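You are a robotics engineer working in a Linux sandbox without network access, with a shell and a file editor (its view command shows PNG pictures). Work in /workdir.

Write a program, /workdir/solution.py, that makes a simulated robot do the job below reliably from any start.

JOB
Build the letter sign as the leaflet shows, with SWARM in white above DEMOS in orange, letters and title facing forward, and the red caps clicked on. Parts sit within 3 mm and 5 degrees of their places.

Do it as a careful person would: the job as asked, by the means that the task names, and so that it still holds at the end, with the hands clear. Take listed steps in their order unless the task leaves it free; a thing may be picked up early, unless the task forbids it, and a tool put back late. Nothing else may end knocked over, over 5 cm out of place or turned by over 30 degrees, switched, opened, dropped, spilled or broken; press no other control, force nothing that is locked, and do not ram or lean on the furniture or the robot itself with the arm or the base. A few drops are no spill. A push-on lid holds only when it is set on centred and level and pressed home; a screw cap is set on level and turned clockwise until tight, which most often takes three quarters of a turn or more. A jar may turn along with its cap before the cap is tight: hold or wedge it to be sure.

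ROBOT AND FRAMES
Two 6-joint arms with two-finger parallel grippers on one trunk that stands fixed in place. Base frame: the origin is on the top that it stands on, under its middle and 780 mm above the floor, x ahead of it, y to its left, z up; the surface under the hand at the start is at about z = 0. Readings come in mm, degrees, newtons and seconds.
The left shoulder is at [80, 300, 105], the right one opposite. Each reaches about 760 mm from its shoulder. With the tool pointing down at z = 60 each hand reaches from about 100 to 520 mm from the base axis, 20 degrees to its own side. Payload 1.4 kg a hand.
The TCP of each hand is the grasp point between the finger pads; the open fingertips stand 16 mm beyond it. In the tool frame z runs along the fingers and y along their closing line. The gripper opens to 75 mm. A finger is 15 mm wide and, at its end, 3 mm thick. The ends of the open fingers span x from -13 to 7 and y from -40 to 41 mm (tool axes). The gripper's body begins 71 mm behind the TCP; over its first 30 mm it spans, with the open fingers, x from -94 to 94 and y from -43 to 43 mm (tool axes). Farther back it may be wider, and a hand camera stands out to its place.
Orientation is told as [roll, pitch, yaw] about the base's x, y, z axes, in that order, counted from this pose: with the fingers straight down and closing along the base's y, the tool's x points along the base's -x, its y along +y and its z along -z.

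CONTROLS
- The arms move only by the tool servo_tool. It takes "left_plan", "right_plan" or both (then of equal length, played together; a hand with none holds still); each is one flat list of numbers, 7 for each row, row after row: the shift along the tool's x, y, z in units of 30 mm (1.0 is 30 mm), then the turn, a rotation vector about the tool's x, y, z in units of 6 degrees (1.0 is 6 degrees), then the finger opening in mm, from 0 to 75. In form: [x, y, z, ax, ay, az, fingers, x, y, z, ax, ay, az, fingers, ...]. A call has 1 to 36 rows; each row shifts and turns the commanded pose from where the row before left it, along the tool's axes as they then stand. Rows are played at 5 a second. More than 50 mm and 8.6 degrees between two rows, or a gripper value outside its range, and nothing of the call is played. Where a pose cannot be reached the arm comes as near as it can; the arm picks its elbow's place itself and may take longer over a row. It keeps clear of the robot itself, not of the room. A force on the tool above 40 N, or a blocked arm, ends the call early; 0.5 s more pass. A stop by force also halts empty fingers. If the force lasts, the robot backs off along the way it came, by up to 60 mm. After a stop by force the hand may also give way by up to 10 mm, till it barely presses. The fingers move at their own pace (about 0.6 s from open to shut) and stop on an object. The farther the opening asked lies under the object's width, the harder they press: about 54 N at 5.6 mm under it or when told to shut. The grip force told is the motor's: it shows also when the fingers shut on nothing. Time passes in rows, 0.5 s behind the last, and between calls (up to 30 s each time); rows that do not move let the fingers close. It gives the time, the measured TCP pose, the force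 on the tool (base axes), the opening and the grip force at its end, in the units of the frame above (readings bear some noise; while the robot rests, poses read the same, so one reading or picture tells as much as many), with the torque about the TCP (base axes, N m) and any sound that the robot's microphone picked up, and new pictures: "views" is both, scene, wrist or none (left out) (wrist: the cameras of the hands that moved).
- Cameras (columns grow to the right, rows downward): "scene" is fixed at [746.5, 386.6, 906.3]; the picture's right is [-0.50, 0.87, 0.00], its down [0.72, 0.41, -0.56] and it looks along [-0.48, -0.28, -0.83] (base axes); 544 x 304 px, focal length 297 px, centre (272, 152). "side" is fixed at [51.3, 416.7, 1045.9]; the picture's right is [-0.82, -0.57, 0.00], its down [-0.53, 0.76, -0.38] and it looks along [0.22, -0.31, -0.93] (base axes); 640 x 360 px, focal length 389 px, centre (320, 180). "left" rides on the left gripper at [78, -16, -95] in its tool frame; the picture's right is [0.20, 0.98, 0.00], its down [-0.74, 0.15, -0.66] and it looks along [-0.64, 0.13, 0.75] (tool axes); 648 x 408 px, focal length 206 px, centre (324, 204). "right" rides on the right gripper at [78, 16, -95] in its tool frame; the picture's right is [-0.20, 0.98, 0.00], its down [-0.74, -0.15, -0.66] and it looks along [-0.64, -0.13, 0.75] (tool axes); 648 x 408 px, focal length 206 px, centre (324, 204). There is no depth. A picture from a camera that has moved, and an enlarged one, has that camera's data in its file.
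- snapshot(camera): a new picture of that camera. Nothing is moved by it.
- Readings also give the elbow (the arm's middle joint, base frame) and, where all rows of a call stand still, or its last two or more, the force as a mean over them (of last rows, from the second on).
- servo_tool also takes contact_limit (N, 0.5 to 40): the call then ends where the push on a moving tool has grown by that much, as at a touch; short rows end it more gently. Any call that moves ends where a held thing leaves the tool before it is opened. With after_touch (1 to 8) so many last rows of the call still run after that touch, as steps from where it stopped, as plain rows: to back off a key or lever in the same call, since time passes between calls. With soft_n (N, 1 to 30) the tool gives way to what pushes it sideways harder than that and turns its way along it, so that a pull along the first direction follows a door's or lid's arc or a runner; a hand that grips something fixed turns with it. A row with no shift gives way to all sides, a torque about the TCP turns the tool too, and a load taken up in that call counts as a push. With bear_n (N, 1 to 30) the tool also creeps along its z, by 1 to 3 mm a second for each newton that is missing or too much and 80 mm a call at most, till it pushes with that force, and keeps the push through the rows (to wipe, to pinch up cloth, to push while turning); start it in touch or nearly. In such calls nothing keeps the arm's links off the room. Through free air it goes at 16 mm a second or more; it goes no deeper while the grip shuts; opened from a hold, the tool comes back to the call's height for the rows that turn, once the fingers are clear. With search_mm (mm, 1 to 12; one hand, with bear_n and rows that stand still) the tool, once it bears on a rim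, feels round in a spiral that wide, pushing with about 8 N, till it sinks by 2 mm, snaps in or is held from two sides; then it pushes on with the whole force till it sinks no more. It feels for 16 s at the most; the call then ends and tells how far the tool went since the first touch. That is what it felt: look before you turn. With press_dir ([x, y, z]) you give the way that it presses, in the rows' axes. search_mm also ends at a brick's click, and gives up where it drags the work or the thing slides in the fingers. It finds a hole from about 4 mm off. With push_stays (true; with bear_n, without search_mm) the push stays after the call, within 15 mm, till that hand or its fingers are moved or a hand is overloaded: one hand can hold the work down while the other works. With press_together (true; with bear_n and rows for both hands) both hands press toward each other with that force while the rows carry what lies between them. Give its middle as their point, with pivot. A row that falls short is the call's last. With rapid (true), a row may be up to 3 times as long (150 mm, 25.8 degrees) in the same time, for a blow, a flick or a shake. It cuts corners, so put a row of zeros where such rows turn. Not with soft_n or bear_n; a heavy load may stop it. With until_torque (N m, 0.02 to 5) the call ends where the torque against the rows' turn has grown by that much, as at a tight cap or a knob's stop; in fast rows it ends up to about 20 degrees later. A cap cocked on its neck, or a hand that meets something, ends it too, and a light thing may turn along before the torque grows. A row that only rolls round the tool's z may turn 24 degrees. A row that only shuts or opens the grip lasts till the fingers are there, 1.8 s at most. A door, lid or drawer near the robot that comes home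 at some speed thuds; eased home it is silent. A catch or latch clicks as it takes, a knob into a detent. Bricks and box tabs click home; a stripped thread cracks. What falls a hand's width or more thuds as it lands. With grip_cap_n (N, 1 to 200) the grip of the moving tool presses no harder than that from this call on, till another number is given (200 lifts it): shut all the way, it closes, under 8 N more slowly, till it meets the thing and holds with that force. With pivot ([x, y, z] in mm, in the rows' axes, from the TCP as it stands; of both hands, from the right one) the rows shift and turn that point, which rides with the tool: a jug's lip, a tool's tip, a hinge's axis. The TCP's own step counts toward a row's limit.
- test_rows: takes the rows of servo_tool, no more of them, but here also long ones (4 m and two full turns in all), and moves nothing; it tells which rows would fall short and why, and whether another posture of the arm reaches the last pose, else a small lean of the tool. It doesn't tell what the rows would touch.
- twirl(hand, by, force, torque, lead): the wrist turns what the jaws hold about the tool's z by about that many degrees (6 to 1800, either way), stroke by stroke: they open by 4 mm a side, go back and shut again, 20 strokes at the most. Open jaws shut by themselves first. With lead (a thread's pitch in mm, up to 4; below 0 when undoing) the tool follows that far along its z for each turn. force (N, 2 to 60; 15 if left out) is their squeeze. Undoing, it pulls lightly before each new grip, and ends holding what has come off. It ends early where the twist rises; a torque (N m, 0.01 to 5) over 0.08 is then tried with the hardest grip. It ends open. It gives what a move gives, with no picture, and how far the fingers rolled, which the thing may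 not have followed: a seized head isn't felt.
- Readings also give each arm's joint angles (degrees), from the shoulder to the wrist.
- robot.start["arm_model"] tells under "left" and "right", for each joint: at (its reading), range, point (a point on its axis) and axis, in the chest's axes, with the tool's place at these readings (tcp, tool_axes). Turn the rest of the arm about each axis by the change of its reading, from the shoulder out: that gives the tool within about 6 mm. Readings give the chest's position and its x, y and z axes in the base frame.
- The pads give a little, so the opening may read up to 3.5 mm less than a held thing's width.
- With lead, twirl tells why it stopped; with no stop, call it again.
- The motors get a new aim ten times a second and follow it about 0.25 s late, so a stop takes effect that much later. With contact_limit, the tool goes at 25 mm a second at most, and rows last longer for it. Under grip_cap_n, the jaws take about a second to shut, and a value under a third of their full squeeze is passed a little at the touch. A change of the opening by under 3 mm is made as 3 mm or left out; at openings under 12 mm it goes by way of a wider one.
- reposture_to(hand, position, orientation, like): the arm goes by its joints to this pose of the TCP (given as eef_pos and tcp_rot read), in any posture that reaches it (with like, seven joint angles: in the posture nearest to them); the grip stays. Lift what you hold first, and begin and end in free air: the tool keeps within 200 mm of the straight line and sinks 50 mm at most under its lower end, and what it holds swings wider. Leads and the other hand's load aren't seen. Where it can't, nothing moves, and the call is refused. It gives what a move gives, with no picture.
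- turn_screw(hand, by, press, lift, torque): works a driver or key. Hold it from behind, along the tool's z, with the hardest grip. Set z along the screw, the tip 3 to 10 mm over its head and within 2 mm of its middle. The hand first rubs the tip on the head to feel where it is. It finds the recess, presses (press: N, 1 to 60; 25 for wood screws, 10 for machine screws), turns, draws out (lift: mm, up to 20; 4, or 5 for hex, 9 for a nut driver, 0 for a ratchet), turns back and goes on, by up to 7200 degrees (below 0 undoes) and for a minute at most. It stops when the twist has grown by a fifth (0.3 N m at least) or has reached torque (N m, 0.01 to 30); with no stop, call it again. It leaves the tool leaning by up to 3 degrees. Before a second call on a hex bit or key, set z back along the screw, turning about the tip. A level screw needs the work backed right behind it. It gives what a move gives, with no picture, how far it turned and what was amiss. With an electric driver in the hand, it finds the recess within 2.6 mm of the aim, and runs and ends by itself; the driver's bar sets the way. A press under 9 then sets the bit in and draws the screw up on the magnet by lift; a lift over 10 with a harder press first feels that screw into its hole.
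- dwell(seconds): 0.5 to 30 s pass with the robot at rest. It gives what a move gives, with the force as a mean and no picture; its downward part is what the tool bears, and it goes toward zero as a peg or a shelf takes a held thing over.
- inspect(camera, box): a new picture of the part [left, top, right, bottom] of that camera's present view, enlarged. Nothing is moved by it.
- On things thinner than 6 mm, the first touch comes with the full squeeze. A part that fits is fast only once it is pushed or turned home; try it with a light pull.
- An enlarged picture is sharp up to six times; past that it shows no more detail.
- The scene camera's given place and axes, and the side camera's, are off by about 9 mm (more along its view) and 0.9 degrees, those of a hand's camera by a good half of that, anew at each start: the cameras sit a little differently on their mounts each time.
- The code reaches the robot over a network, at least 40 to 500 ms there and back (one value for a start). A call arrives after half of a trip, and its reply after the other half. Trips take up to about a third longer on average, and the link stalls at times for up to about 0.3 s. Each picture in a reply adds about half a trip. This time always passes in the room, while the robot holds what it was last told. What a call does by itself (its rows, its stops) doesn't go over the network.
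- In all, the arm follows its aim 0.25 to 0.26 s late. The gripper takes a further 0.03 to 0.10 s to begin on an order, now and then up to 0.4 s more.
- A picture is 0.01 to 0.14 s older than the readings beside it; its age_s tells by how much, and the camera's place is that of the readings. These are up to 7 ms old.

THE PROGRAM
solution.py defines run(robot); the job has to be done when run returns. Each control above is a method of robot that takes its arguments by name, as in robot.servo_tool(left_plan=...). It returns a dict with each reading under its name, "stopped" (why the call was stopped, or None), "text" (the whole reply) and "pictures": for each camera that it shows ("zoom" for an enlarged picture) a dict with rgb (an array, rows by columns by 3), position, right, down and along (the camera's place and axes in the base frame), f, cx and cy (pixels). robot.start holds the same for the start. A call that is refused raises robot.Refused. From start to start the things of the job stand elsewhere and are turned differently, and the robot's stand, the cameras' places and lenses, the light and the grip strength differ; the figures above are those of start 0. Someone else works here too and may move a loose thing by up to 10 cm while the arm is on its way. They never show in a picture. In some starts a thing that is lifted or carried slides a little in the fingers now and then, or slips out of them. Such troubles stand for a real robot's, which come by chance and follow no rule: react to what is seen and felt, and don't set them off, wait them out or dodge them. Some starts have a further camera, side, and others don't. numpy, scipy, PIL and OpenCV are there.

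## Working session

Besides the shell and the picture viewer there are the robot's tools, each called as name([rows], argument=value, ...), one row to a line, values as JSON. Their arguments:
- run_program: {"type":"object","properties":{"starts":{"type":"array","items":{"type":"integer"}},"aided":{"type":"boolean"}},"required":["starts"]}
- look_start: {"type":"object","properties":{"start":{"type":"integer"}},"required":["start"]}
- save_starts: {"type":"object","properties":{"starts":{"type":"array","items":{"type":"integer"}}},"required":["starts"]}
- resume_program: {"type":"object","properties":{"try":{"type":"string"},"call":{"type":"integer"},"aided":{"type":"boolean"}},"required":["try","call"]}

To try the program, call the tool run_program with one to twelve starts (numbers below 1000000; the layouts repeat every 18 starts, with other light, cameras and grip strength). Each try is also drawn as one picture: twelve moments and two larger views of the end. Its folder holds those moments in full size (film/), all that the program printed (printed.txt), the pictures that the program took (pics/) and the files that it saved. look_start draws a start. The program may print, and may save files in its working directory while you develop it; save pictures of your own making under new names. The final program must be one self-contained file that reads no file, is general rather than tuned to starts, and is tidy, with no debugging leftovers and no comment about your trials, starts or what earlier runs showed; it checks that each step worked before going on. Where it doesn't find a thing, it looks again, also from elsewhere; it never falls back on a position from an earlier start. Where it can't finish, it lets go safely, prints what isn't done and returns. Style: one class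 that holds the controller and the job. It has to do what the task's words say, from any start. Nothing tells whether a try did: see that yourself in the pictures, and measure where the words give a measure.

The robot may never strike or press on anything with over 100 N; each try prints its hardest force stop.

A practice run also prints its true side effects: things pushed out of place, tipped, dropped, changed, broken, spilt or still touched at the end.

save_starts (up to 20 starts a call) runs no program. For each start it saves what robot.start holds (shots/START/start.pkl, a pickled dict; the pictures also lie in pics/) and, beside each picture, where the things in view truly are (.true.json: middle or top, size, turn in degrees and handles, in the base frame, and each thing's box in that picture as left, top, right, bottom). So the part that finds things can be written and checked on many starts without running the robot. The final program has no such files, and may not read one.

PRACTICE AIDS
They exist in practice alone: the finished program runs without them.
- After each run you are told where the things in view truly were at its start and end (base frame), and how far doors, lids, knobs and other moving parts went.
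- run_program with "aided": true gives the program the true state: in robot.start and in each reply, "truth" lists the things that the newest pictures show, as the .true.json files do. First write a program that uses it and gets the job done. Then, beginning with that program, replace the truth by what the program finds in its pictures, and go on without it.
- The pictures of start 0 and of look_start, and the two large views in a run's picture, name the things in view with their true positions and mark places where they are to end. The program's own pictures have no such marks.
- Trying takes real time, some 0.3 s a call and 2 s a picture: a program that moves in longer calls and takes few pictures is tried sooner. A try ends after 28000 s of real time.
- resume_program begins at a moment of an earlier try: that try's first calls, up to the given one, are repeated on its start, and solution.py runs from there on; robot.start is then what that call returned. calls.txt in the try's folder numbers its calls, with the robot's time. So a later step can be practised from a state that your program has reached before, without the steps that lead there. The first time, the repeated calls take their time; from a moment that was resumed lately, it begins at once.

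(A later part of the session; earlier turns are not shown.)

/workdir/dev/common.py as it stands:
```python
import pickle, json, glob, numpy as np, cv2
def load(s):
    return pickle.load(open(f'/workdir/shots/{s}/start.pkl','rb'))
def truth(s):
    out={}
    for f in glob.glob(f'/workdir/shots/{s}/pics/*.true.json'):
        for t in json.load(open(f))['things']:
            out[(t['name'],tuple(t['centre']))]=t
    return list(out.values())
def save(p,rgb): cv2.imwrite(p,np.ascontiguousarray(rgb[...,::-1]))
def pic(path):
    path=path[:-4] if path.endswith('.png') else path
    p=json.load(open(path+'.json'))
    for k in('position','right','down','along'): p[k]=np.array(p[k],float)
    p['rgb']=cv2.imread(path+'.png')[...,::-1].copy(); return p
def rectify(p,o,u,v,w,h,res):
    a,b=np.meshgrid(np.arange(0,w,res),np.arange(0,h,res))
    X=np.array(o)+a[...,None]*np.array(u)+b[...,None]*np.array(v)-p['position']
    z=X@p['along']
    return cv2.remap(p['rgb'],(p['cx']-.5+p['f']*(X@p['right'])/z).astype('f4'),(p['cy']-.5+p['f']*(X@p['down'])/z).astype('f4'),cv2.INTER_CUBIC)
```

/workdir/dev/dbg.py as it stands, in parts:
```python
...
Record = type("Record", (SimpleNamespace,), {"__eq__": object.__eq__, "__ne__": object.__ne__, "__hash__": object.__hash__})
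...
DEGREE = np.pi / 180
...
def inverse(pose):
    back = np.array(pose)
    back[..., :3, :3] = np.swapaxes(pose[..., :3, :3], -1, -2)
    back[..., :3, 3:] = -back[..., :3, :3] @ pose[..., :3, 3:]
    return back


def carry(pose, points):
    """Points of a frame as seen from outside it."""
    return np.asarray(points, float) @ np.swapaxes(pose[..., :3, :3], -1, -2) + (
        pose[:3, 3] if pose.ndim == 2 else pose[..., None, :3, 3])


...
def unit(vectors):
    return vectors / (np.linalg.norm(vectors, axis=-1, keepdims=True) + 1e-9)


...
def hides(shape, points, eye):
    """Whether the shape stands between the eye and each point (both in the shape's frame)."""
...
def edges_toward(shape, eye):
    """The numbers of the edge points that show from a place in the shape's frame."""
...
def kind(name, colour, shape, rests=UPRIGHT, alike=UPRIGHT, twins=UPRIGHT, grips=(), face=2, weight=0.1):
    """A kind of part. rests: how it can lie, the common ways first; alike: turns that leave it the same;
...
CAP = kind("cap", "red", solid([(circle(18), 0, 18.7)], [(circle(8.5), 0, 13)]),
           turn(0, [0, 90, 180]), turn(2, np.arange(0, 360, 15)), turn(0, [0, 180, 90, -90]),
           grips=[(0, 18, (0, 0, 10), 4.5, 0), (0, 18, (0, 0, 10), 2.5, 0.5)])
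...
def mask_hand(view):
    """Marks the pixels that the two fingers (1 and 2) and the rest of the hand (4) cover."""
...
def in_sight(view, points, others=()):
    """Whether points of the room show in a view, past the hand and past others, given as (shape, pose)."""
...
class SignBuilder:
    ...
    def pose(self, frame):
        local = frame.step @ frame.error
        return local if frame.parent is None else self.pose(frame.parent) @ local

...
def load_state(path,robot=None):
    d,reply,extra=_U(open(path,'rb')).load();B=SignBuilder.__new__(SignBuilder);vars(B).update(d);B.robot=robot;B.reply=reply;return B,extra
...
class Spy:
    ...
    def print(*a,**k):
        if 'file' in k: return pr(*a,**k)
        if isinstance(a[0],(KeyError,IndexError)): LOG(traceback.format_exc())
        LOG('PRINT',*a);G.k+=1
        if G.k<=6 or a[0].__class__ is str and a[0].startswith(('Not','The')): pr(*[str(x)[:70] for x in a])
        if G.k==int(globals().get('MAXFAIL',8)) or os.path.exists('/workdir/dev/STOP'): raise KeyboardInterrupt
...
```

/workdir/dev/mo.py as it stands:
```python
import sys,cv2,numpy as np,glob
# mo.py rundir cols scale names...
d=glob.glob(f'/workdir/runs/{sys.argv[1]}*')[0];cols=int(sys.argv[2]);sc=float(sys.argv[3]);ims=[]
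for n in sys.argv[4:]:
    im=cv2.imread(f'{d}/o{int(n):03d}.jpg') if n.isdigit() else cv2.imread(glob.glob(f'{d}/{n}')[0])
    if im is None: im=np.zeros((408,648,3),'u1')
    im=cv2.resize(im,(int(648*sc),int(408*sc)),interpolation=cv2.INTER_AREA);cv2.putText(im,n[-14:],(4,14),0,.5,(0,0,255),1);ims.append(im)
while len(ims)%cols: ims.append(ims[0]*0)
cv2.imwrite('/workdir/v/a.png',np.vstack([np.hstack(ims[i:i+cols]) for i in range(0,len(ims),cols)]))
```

```bash
cd /workdir/dev; grep -h VERIFY ../runs/017*/log.txt | cut -c1-100; cat > q.py <<'E'
from dbg import *
for s in (3,7,4):
    B,_=load_state(f'../runs/017_start{s}/state6.pkl')
    for seat in B.seats[1:6]: print(seat.name,(inverse(B.pose(B.seats[0].part))@B.pose(seat.part))[:3,3],end='; ')
    print()
E
python3 q.py; cd ..; python3 dev/mo.py 019_start7 2 1 22 38; grep -o '"name": "square riser"[^}]*' shots/0/pics/*scene.true.json | head -1
```

```text
[137 179s] VERIFY title [-3.1  0.5  3.2  2.1  2.7  0.3] BAD
[168 215s] VERIFY title [ 0.1 -0.2  0.   0.2 -0.1  0.2] ok
[210 276s] VERIFY left riser [ 0.1  0.  -0.2 -0.   0.2 -0.2] ok
[240 312s] VERIFY right riser [ 0.1 -0.1 -0.1  0.1 -0.1  0.4] ok
[265 342s] VERIFY upper rail [-0.2 -0.2 -0.3  0.   0.1 -0. ] ok
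[288 366s] VERIFY lower rail [ 0.4  0.3  0.4  0.3 -0.   0. ] ok
[126 168s] VERIFY title [-0.1  0.5  0.  -0.2 -0.  -0.7] ok
[168 230s] VERIFY left riser [-0.3 -0.  -0.1  0.1  0.1  0.1] ok
[189 256s] VERIFY right riser [ 3.4 -1.  -0.6 -1.1 -2.5  0.4] BAD
[217 287s] VERIFY right riser [-0.2 -0.4 -0.1  0.   0.2 -0.3] ok
[240 315s] VERIFY upper rail [ 0.3  0.8 -0.6  1.2 -0.3  0.1] ok
[261 340s] VERIFY lower rail [-0.2  0.1  0.1  0.3 -0.  -0. ] ok
[243 305s] VERIFY title [-0.5 -1.2  1.4 -1.9  1.4  0.9] ok
[284 356s] VERIFY left riser [ 0.8 -2.1 -1.3 -1.5 -0.4  0.9] ok
[309 387s] VERIFY right riser [-0.   0.2 -0.  -0.1  0.1 -0. ] ok
[340 417s] VERIFY upper rail [-0.5 -0.2 -0.4 -0.1  0.1  0. ] ok
[365 440s] VERIFY lower rail [ 0.4  0.1  0.3  0.1 -0.  -0. ] ok
title [ -0.18 -50.4    6.3 ]; left riser [-160.84   38.03    5.84]; right riser [161.19  38.22   5.94]; upper rail [ 0.37 37.79 77.17]; lower rail [  0.41 -17.68  16.35]; 
title [ -0.35 -50.33   6.24]; left riser [-160.2    35.88    4.79]; right riser [160.96  38.52   5.95]; upper rail [-0.02 38.01 77.04]; lower rail [  0.37 -17.93  16.29]; 
title [  0.04 -50.17   6.04]; left riser [-161.25   37.9     5.88]; right riser [160.73  37.76   5.91]; upper rail [ 0.67 38.31 76.51]; lower rail [ -0.15 -17.87  16.08]; 
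"name": "square riser", "centre": [457.0, -118.0, 55.0], "size": [24.0, 24.0, 98.0], "yaw": -90.0, "tilt": 0, "foot_top_z": [6.0, 104.0], "box": [183, 166, 197, 185]
```

View /workdir/v/a.png

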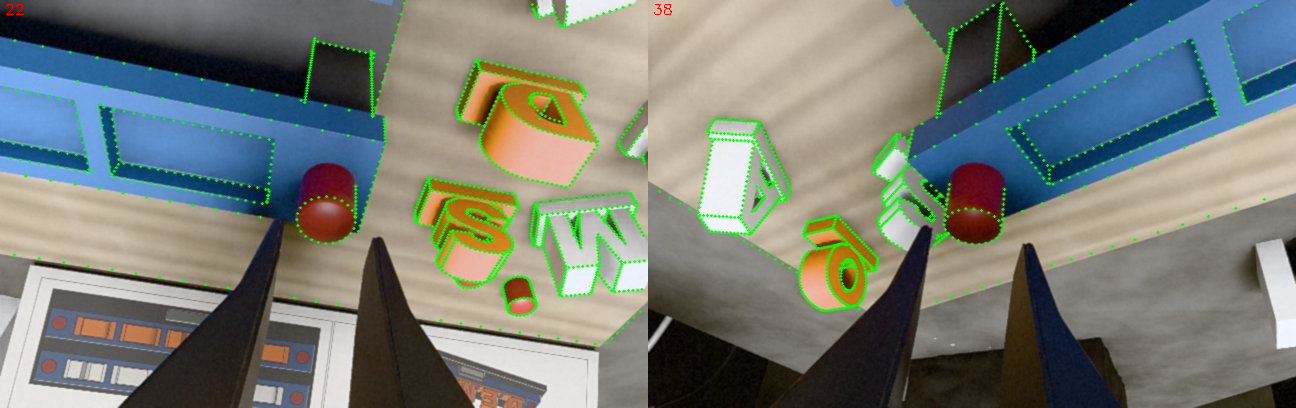

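```bash
cd /workdir/dev; cat > q.py <<'E'
from dbg import *
B,_=load_state('../runs/019_start7/state8.pkl')
cap=B.seats[7].part;P=B.pose(cap);arm=B.arms[0];eye=(B.pose(arm.tool)@arm.lens.mount)[:3,3]
print(P[:3,3],eye,carry(inverse(P),eye))
ch=edges_toward(CAP.shape,carry(inverse(P),eye));print(len(ch),CAP.shape.round[ch].sum())
pts=carry(P,CAP.shape.points[ch])
for p in B.parts:
    if p is cap: continue
    b=inverse(B.pose(p));h=hides(p.kind.shape,carry(b,pts),carry(b,eye))
    if h.any(): print(p.kind.name,h.sum(),CAP.shape.points[ch][h][:,2])
v=Record(**vars(arm.lens));v.pose=B.pose(arm.tool)@arm.lens.mount;v.opening=24;mask_hand(v);print(in_sight(v,pts).sum())
E
python3 q.py
```

```text
[322.08 254.83  97.82] [222.62 242.64 231.08] [  8.24 -93.2  138.  ]
44 9
rail 11 [0. 0. 0. 0. 0. 0. 0. 0. 0. 0. 0.]
44
```

```bash
cd /workdir/dev; cat > q.py <<'E'
from dbg import *
s=CAP.shape;r=np.hypot(*s.points[:,:2].T);print((s.round&(r>8)).sum(),s.floor.shape,(s.roof>0).sum()*.16,np.pi*81)
for a in range(0,360,7):
    eye=np.array([93*np.cos(a*DEGREE),93*np.sin(a*DEGREE),138]);rays=unit(eye-s.points);f,g=((rays*n).sum(1) for n in s.normals);c=np.flatnonzero(s.round&(f*g<0)&(r>8))
    print(len(c),hides(s,s.points[c],eye).sum(),end=' | ')
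E
python3 q.py
```

```text
216 (55, 55) 234.88 254.46900494077323
18 9 | 18 0 | 18 8 | 18 0 | 18 0 | 18 0 | 18 0 | 18 0 | 18 0 | 18 0 | 18 0 | 18 0 | 18 0 | 18 9 | 18 0 | 18 5 | 18 0 | 18 0 | 18 0 | 18 0 | 18 0 | 18 0 | 18 0 | 18 0 | 18 0 | 18 9 | 18 0 | 18 0 | 18 6 | 18 0 | 18 0 | 18 0 | 18 0 | 18 0 | 18 0 | 18 0 | 18 0 | 18 0 | 18 0 | 18 9 | 18 0 | 18 0 | 18 0 | 18 0 | 18 0 | 18 0 | 18 0 | 18 0 | 18 0 | 18 0 | 18 0 | 18 0 | 
```

```bash
cd /workdir; grep -h "see#.* f[45].. riser" runs/017_start7/log.txt | cut -c1-60 | head -20; python3 dev/mo.py 017_start7 2 1 $(grep -h "see#.* f[45].. riser" runs/017_start7/log.txt | sed 's/.*see#\([0-9]*\).*/\1/' | sed -n '1p;5p')
```

```text
[246 310s]  see#141 f514 riser 0.76 d [-0.1  0.2 -0.2  0.1  
[253 320s]  see#143 f429 riser 0.73 d [-0.1 -0.1 -0.1 -0.1  
[263 335s]  see#145 f508 riser 0.76 d [-0.1  0.2 -0.5  0.   
[265 337s]  see#146 f504 riser 0.79 d [-0.   0.2 -0.2  0.  -
[272 346s]  see#148 f475 riser 0.68 d [-0.  0. -0.  0. -0. -
[274 348s]  see#149 f473 riser 0.73 d [-0.1  0.1 -0.1 -0.   
[276 349s]  see#150 f472 riser 0.65 d [-0.  0. -0. -0.  0.  
[278 350s]  see#151 f470 riser 0.73 d [-0. -0.  0.  0.  0.  
[284 356s]  see#152 f568 riser 0.69 d [ 0.9 -3.1 -1.1 -1.5 -
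[288 364s]  see#154 f522 riser 0.77 d [-0.1 -0.3 -0.4 -0.1  
[290 365s]  see#155 f502 riser 0.78 d [-0.1 -0.3 -0.2 -0.1  
[297 377s]  see#157 f481 riser 0.71 d [-0.1 -0.1  0.1 -0.1  
[299 378s]  see#158 f475 riser 0.73 d [-0.1 -0.1 -0.1 -0.   
[301 380s]  see#159 f472 riser 0.73 d [-0.1 -0.1 -0.1 -0.   
[303 381s]  see#160 f472 riser 0.72 d [-0.  -0.  -0.1  0.   
[309 387s]  see#161 f564 riser 0.63 d [ 0.7 -0.1 -0.6 -0.1  
```

View /workdir/v/a.png

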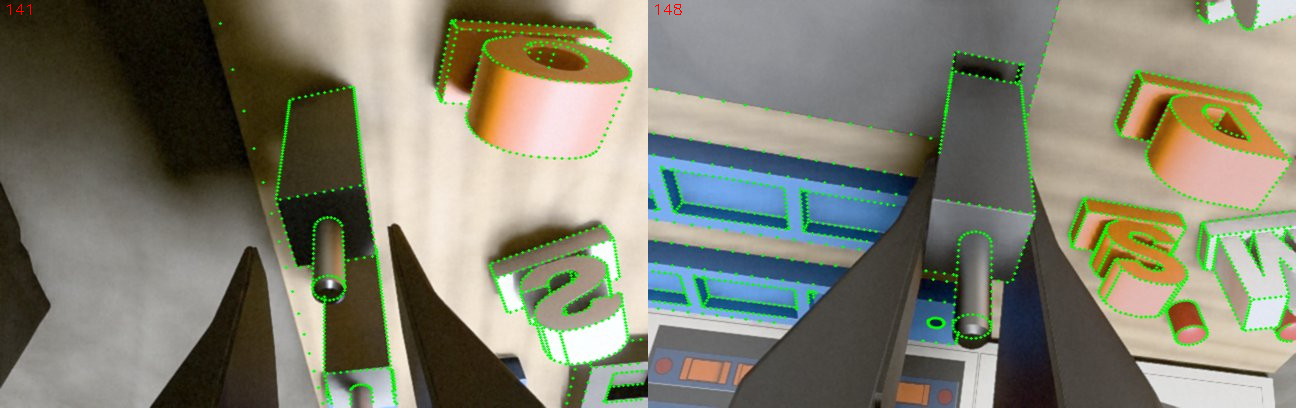

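```bash
cd /workdir; sed -n '60,100p' runs/017_start7/log.txt | grep -v CREEP | cut -c1-170; grep -h IDENT runs/017_start3/log.txt | head -20 | cut -d']' -f3- | cut -c1-120
```

```text
[115 132s] SEAT 1 title cpu 30
[115 132s] GRASP title title@[ 446 -193   20] yaw7 tilt0 right cost 10.9 w58 lean 30 at [-0. -7. 30.]
[116 137s]  travel right [  1  27 -14 -11  31 102] [ 452 -238  108] err [ 0.3 -0.2 -0.3  0.  -0.  -0.3]
[117 137s]  see#79 f206 title 0.59 d [-0.9 -0.3 -0.7 -0.  -0.  -0.4] tool [-0.8 -1.2 -0.4 -0.  -0.  -0. ] rail48 rail56 board72 base63 oE66 oD34 oO61 oS38 cap42 cap34 cap
[118 137s]  see#80 f619 title 0.72 d [-0.1  0.3  0.  -0.  -0.   0.1] tool [-0.2  0.   0.1  0.   0.  -0. ] rail95 rail77 board49 base54 oO59 riser65 wS63 riser68
[118 137s]  miss 3.15
[119 139s]  glide [-2.1  0.9 -7. ] err [-0.7  1.7 -1.4] [-0.4  0.1  0. ] q [ 0.3  0.2 -0.   0.1 -0.1 -0.1] F [1.0, -0.4, 0.7]
[120 139s]  see#81 f605 title 0.74 d [-0.5 -0.   0.  -0.   0.1  0.1] tool [-0.2 -0.3  0.1  0.1  0.  -0. ] rail68 rail74 base49 oO59 riser83 wS60 riser81
[120 139s]  miss 0.79
[121 142s]  glide [ -4.2  35.4 -63.6] err [15.1 -0.2 12.8] [ 2.7  0.2 -1.4] q [-0.2 -0.1 -2.8 -0.1 -0.2  0.2] F [3.8, -0.6, 9.6]
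[122 144s]  glide [-15.1   0.2 -12.8] err [ 7.9  1.6 12.7] [ 2.2 -0.1 -1.2] q [ 0.  -1.1 -1.2 -0.2  0.1 -0.1] F [0.3, -1.1, 9.3]
[122 144s] PRINT title: the fingers met something beside the title
[123 145s]  glide [  0.5 -10.   17.3] err [-1.3 -1.  -3.2] [-0.5  0.   0. ] q [-0.1  0.3  0.3 -0.  -0.1  0.3] F [-0.2, -0.9, -0.5]
[124 147s]  travel right [ -1   0   8 -35  37  96] [ 444 -238  181] err [-0.   0.6 -0.7  0.4 -0.   0. ]
[127 151s]  travel right [ 28  34 -27 -31   6 -17] [464 -41 115] err [ 0.  -0.4  1.  -0.2 -0.  -0. ]
[129 151s] IDENT title@[ 446 -192   21] yaw8 tilt0 -> DROPPED [83, 85] title -9/0.29 title -21/0.26
[130 154s]  travel right [ 31  41 -24 -11  33 -47] [342  14  95] err [-0.  -0.2  0.7 -0.4 -0.1  0.1]
[132 156s]  travel right [ 29   8  11 -13  26 -26] [240 -95 134] err [-0.4  0.7 -0.6  0.3 -0.   0.3]
[134 159s]  travel right [ 51  47 -34 -19  41 -72] [258 158 113] err [ 0.1  0.4 -1.2  0.5 -0.3 -0.1]
[136 162s]  travel right [ 40  26 -21 -15  -9 -46] [359 -31 136] err [ 0.2  0.4 -0.7  0.8 -0.2  0. ]
[138 166s]  travel right [-24  -2  35 -49  46 -75] [ 390 -271  133] err [ 0.3 -0.4 -0.2  0.3 -0.  -0.3]
[140 169s]  travel right [ -8  -3  20 -20   7 -25] [ 300 -282  122] err [ 0.1  0.3 -0.3  0.2 -0.   0. ]
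[142 173s]  travel right [ 54  46 -47 -21   4 -69] [336 165 121] err [ 0.   0.4 -0.4 -0.3 -0.  -0.1]
[144 176s]  travel right [ 79  31 -32 -21 -22 -52] [185 153 157] err [ 0.1  0.2 -0.4  0.7 -0.1  0. ]
[146 180s]  travel right [ 23 -20  29 -23   6  21] [ 245 -213  131] err [ 0.   0.4 -0.1 -0.  -0.1 -0. ]
[148 183s]  travel right [ 45  40 -37 -10  -1   3] [365   2 106] err [ 0.3  0.1  0.1 -0.1  0.  -0.3]
[150 186s]  travel right [ -8 -22   5 -22   0   0] [ 313 -319  262] err [ 1.2 -0.5  0.3  0.3 -0.7 -0.8]
[151 191s]  travel left [ 58 -15  46 -24 -37  70] [244 379 104] err [ 0.2  0.3  0.  -0.1  0.2 -0.4]
[153 193s]  travel left [ 38 -12  44 -54 -33 103] [354 388 112] err [-0.3 -0.4  0.7 -0.2  0.3  0.3]
[155 201s]  travel left [-48  48 -53 -33 -31   1] [ 362 -164  162] err [ 0.2 -0.   0.5  0.2 -0.1  0.4]
[158 203s]  travel left [-56  35 -34 -49 -16   3] [ 330 -189  199] err [ 0.  -0.4  1.1 -0.7 -0.2  0.1]
[161 207s]  travel left [  8 -22   5 -22   0   0] [308 351 277] err [ 0.3  0.3 -0.6  0.1 -0.2  0. ]
[162 211s]  travel right [  3 -16  41 -67  26 101] [ 424 -243  130] err [ 0.3  0.3 -0.1  0.1 -0.2 -0.1]
[164 211s] IDENT title@[ 457 -191   21] yaw8 tilt0 -> title@[ 457 -191   20] yaw8 tilt0 [99, 101, 103] title 99/0.56 title 68/0.47
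[164 211s] GRASP title title@[ 457 -191   20] yaw8 tilt0 right cost 5.7 w58 lean 0 at [ 0.  0. 32.]
[165 214s]  travel right [ 21  31 -14 -19   1  82] [ 456 -192   78] err [-0.2 -0.3  0.4 -0.1  0.2  0.2]
[166 214s]  see#104 f206 title 0.57 d [-0.8 -0.2 -0.1 -0.3  0.1  0.3] tool [-0.3 -0.5 -0.1  0.1 -0.2  0.1] rail62 rail57 board83 base54 oE65 oO51 wA60 riser60 wS60 riser6
[167 214s]  see#105 f532 title 0.69 d [-0.  -0.  -0.1 -0.1 -0.  -0.2] tool [-0.  -0.  -0.1  0.   0.  -0. ] rail86 oO75 riser78 wS71 riser61
[167 214s]  miss 1.14
[168 217s]  glide [  0.1   1.2 -40.4] err [ 1.8 -0.4  3.8] [ 0.2 -0.2 -0. ] q [-0.2 -0.1 -0.8  0.6  0.1  0.2] F [-0.1, -0.1, 5.1]
[169 218s]  glide [-1.8  0.4 -3.8] err [ 1.7 -0.4  3.7] [ 0.2 -0.1 -0. ] q [-0.2 -0.1 -0.7  0.6  0.   0.2] F [-0.5, -0.6, 4.7]
 yaw90 tilt0 -> rail@[400  81  14] yaw90 tilt0 [1, 2, 3] rail 331/0.68 rail 101/0.48 rail 97/0.48
 yaw90 tilt0 -> rail@[469  81  14] yaw90 tilt0 [1, 2, 3] rail 268/0.62 rail 71/0.46 rail 58/0.45
 yaw-90 tilt0 -> base@[287  82  28] yaw-90 tilt0 [1, 2, 3] base 324/0.67 base -80/0.33
 yaw43 tilt0 -> oM@[223 401  33] yaw-137 tilt0 [20, 36, 59] oM 205/0.74 oM 198/0.73 oO -41/0.33
 yaw-90 tilt0 -> oD@[324 327  33] yaw-90 tilt0 [21, 52] oD 102/0.65 oD -4/0.39 oE -17/0.36
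 yaw-90 tilt0 -> oE@[ 256 -254   33] yaw-90 tilt0 [29, 47, 72] oE 210/0.75 oE 73/0.52 oD 11/0.42
 yaw4 tilt0 -> cap@[382 461  15] yaw1 tilt0 [22, 53, 60] cap 43/0.70 cap 43/0.70 cap 10/0.36
 yaw7 tilt0 -> cap@[473 296  15] yaw1 tilt0 [37, 61, 65] cap 47/0.70 cap 45/0.70 cap 9/0.40
 yaw-3 tilt0 -> cap@[448 383  15] yaw-1 tilt0 [23, 38, 62] cap 51/0.73 cap 45/0.70 cap 11/0.39
 yaw90 tilt0 -> wW@[324 412  33] yaw90 tilt0 [24, 54] wW 126/0.69 wW 125/0.68 wA -28/0.33
 yaw-90 tilt0 -> wR@[258 327  33] yaw-90 tilt0 [25, 55, 66] wR 160/0.55 wR -21/0.31 wS -36/0.29
 yaw46 tilt0 -> wA@[ 345 -219   33] yaw46 tilt0 [30, 48, 69] wA 169/0.70 wA 164/0.68 wR -69/0.28
 yaw90 tilt0 -> wM@[389 412  33] yaw90 tilt0 [26, 56] wM 137/0.74 wM 133/0.73 wW -31/0.30
 yaw25 tilt0 -> title@[ 219 -132   21] yaw25 tilt0 [42, 70] title 87/0.57 title 63/0.54
 yaw-0 tilt0 -> riser@[ 462 -169   55] yaw-0 tilt0 [31, 73] riser 98/0.64
 yaw-0 tilt0 -> riser@[ 462 -245   55] yaw-0 tilt0 [32, 43, 49] riser 168/0.68
 yaw83 tilt0 -> oO@[ 406 -247   33] yaw82 tilt0 [33, 44] oO 83/0.60 oO 69/0.58 oD 10/0.42
 yaw-90 tilt0 -> oS@[388 327  33] yaw-90 tilt0 [27, 39, 57] oS 117/0.60 oS 44/0.47 oD -10/0.38
 yaw-4 tilt0 -> cap@[428 332  15] yaw-5 tilt0 [40, 63, 67] cap 34/0.73 cap 31/0.72 cap 2/0.41
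 yaw-170 tilt0 -> wS@[ 258 -194   33] yaw-170 tilt0 [34, 45, 50] wS 115/0.54 wS 38/0.40 wR -11/0.31
```

```bash
cd /workdir/dev; cat t12.py; cat par.sh; grep -l "all{" t*.py; cat t11.py | head -40; ls /tmp/all*.pkl | wc -l
```

```text
import pickle,time,sys
from sol import *
from common import load
cv2.setNumThreads(1)
np.set_printoptions(precision=0,suppress=True,linewidth=170)
KINDS={k.name:k for k in KIT+[BOARD]}
def world(s):
    fr,doubt,vp,arms=pickle.load(open(f'/tmp/all{s}.pkl','rb'));B=SignBuilder(Record(start=load(s)))
    for i,(par,step,err,kn,sc) in enumerate(fr):
        if i>=len(B.frames):
            B.parts.append(B.add_frame(None,step,0,kind=KINDS[kn],sure=True))
            if kn=='board': B.board=B.parts[-1]
            if kn=='base': B.seats[0].part=B.parts[-1]
        B.frames[i].step,B.frames[i].error=step,err
    B.doubt=doubt;p=B.pose(B.board);B.site=p@HALF_TURNS[int(p[0,1]<0)];B.floor=0;B.half_width=590
    return B
if __name__=='__main__':
  for s in map(int,sys.argv[1:]):
    B=world(s);t=time.time();out=[]
    for seat in B.seats[1:]:
        txt=''
        try:
            for hop in range(5):
                if not B.loose(seat.kind): txt='none';break
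                g=B.choose_grasp(seat);arm,part=g.arm,g.part;tool=B.pose(part)@g.pose
                B.busy=arm;B.set_joints(arm,B.joints_for(arm,tool));B.settle(part,arm.tool,B.pose(part),0);arm.holds,arm.width=part,g.width
                pl=B.choose_place(arm,seat);t2=B.tool_for(arm,pl);arm.holds=None
                txt+=f'{arm.side[0]}{g.cost:.0f}'+(f'/{180-tilt_of(tool):.0f}>{180-tilt_of(t2):.0f}' if max(180-tilt_of(tool),180-tilt_of(t2))>14 else '')
                if pl.seat:
                    txt+='^' if pl.local[2,3] else '';B.settle(part,seat.on.part,B.goal(seat),0);seat.part=part;break
                txt+=f'@{pl.rest[0,3]:.0f},{pl.rest[1,3]:.0f} ';B.settle(part,None,pl.rest,0)
        except RuntimeError as e: txt+='FAIL '+str(e)[:20]
        if not seat.part:
            B.busy.holds=None
            if not B.loose(seat.kind): B.parts.append(B.add_frame(None,np.eye(4),0,kind=seat.kind))
            p=B.loose(seat.kind)[0];B.settle(p,seat.on.part,B.goal(seat),0);seat.part=p
        out.append(seat.name.split()[-1][:3]+':'+txt)
    print(s,f'{time.time()-t:.0f}s',' '.join(out),flush=True)
#!/bin/bash
export OMP_NUM_THREADS=1 OPENBLAS_NUM_THREADS=1
cd /workdir/src; ./build.sh; cd ../dev
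python3 $1 0 1 2 3 4 5 6 7 8 > /tmp/a.txt 2>&1 & python3 $1 9 10 11 12 13 14 15 16 17 > /tmp/b.txt 2>&1; wait; cat /tmp/a.txt /tmp/b.txt
t10.py
t11.py
t12.py
from off import *
ims=[]
for s in (0,1,3,5,6,10,11,12,14,17):
    B,V=restore(s,f'/tmp/all{s}.pkl');P=B.pose(B.board)
    if P[0,1]<0: P=P@turn(2,180)
    g=lattice(np.arange(330,-280,-2.),np.arange(-620,620,2.),[0.])[:,[1,0,2]].reshape(305,620,3);pts=carry(P,g)
    acc=0;W=0
    for v in V:
        loc=carry(inverse(v.pose),pts);sp=pixels(v,loc);d=np.linalg.norm(loc,axis=-1)
        w=(sample(v.mask,sp)==0)*(loc[...,2]>20)*((v.pose[2,3]/d)**12+1e-9);acc=acc+sample(v.image,sp)*w[...,None];W=W+w
    im=(255*((acc/(W[...,None]+1e-12)).clip(0,255)/255)**.7).astype('u1');cv2.putText(im,str(s),(5,20),0,.7,(255,255,0),2);ims.append(im)
sheet(ims,2)
18
```

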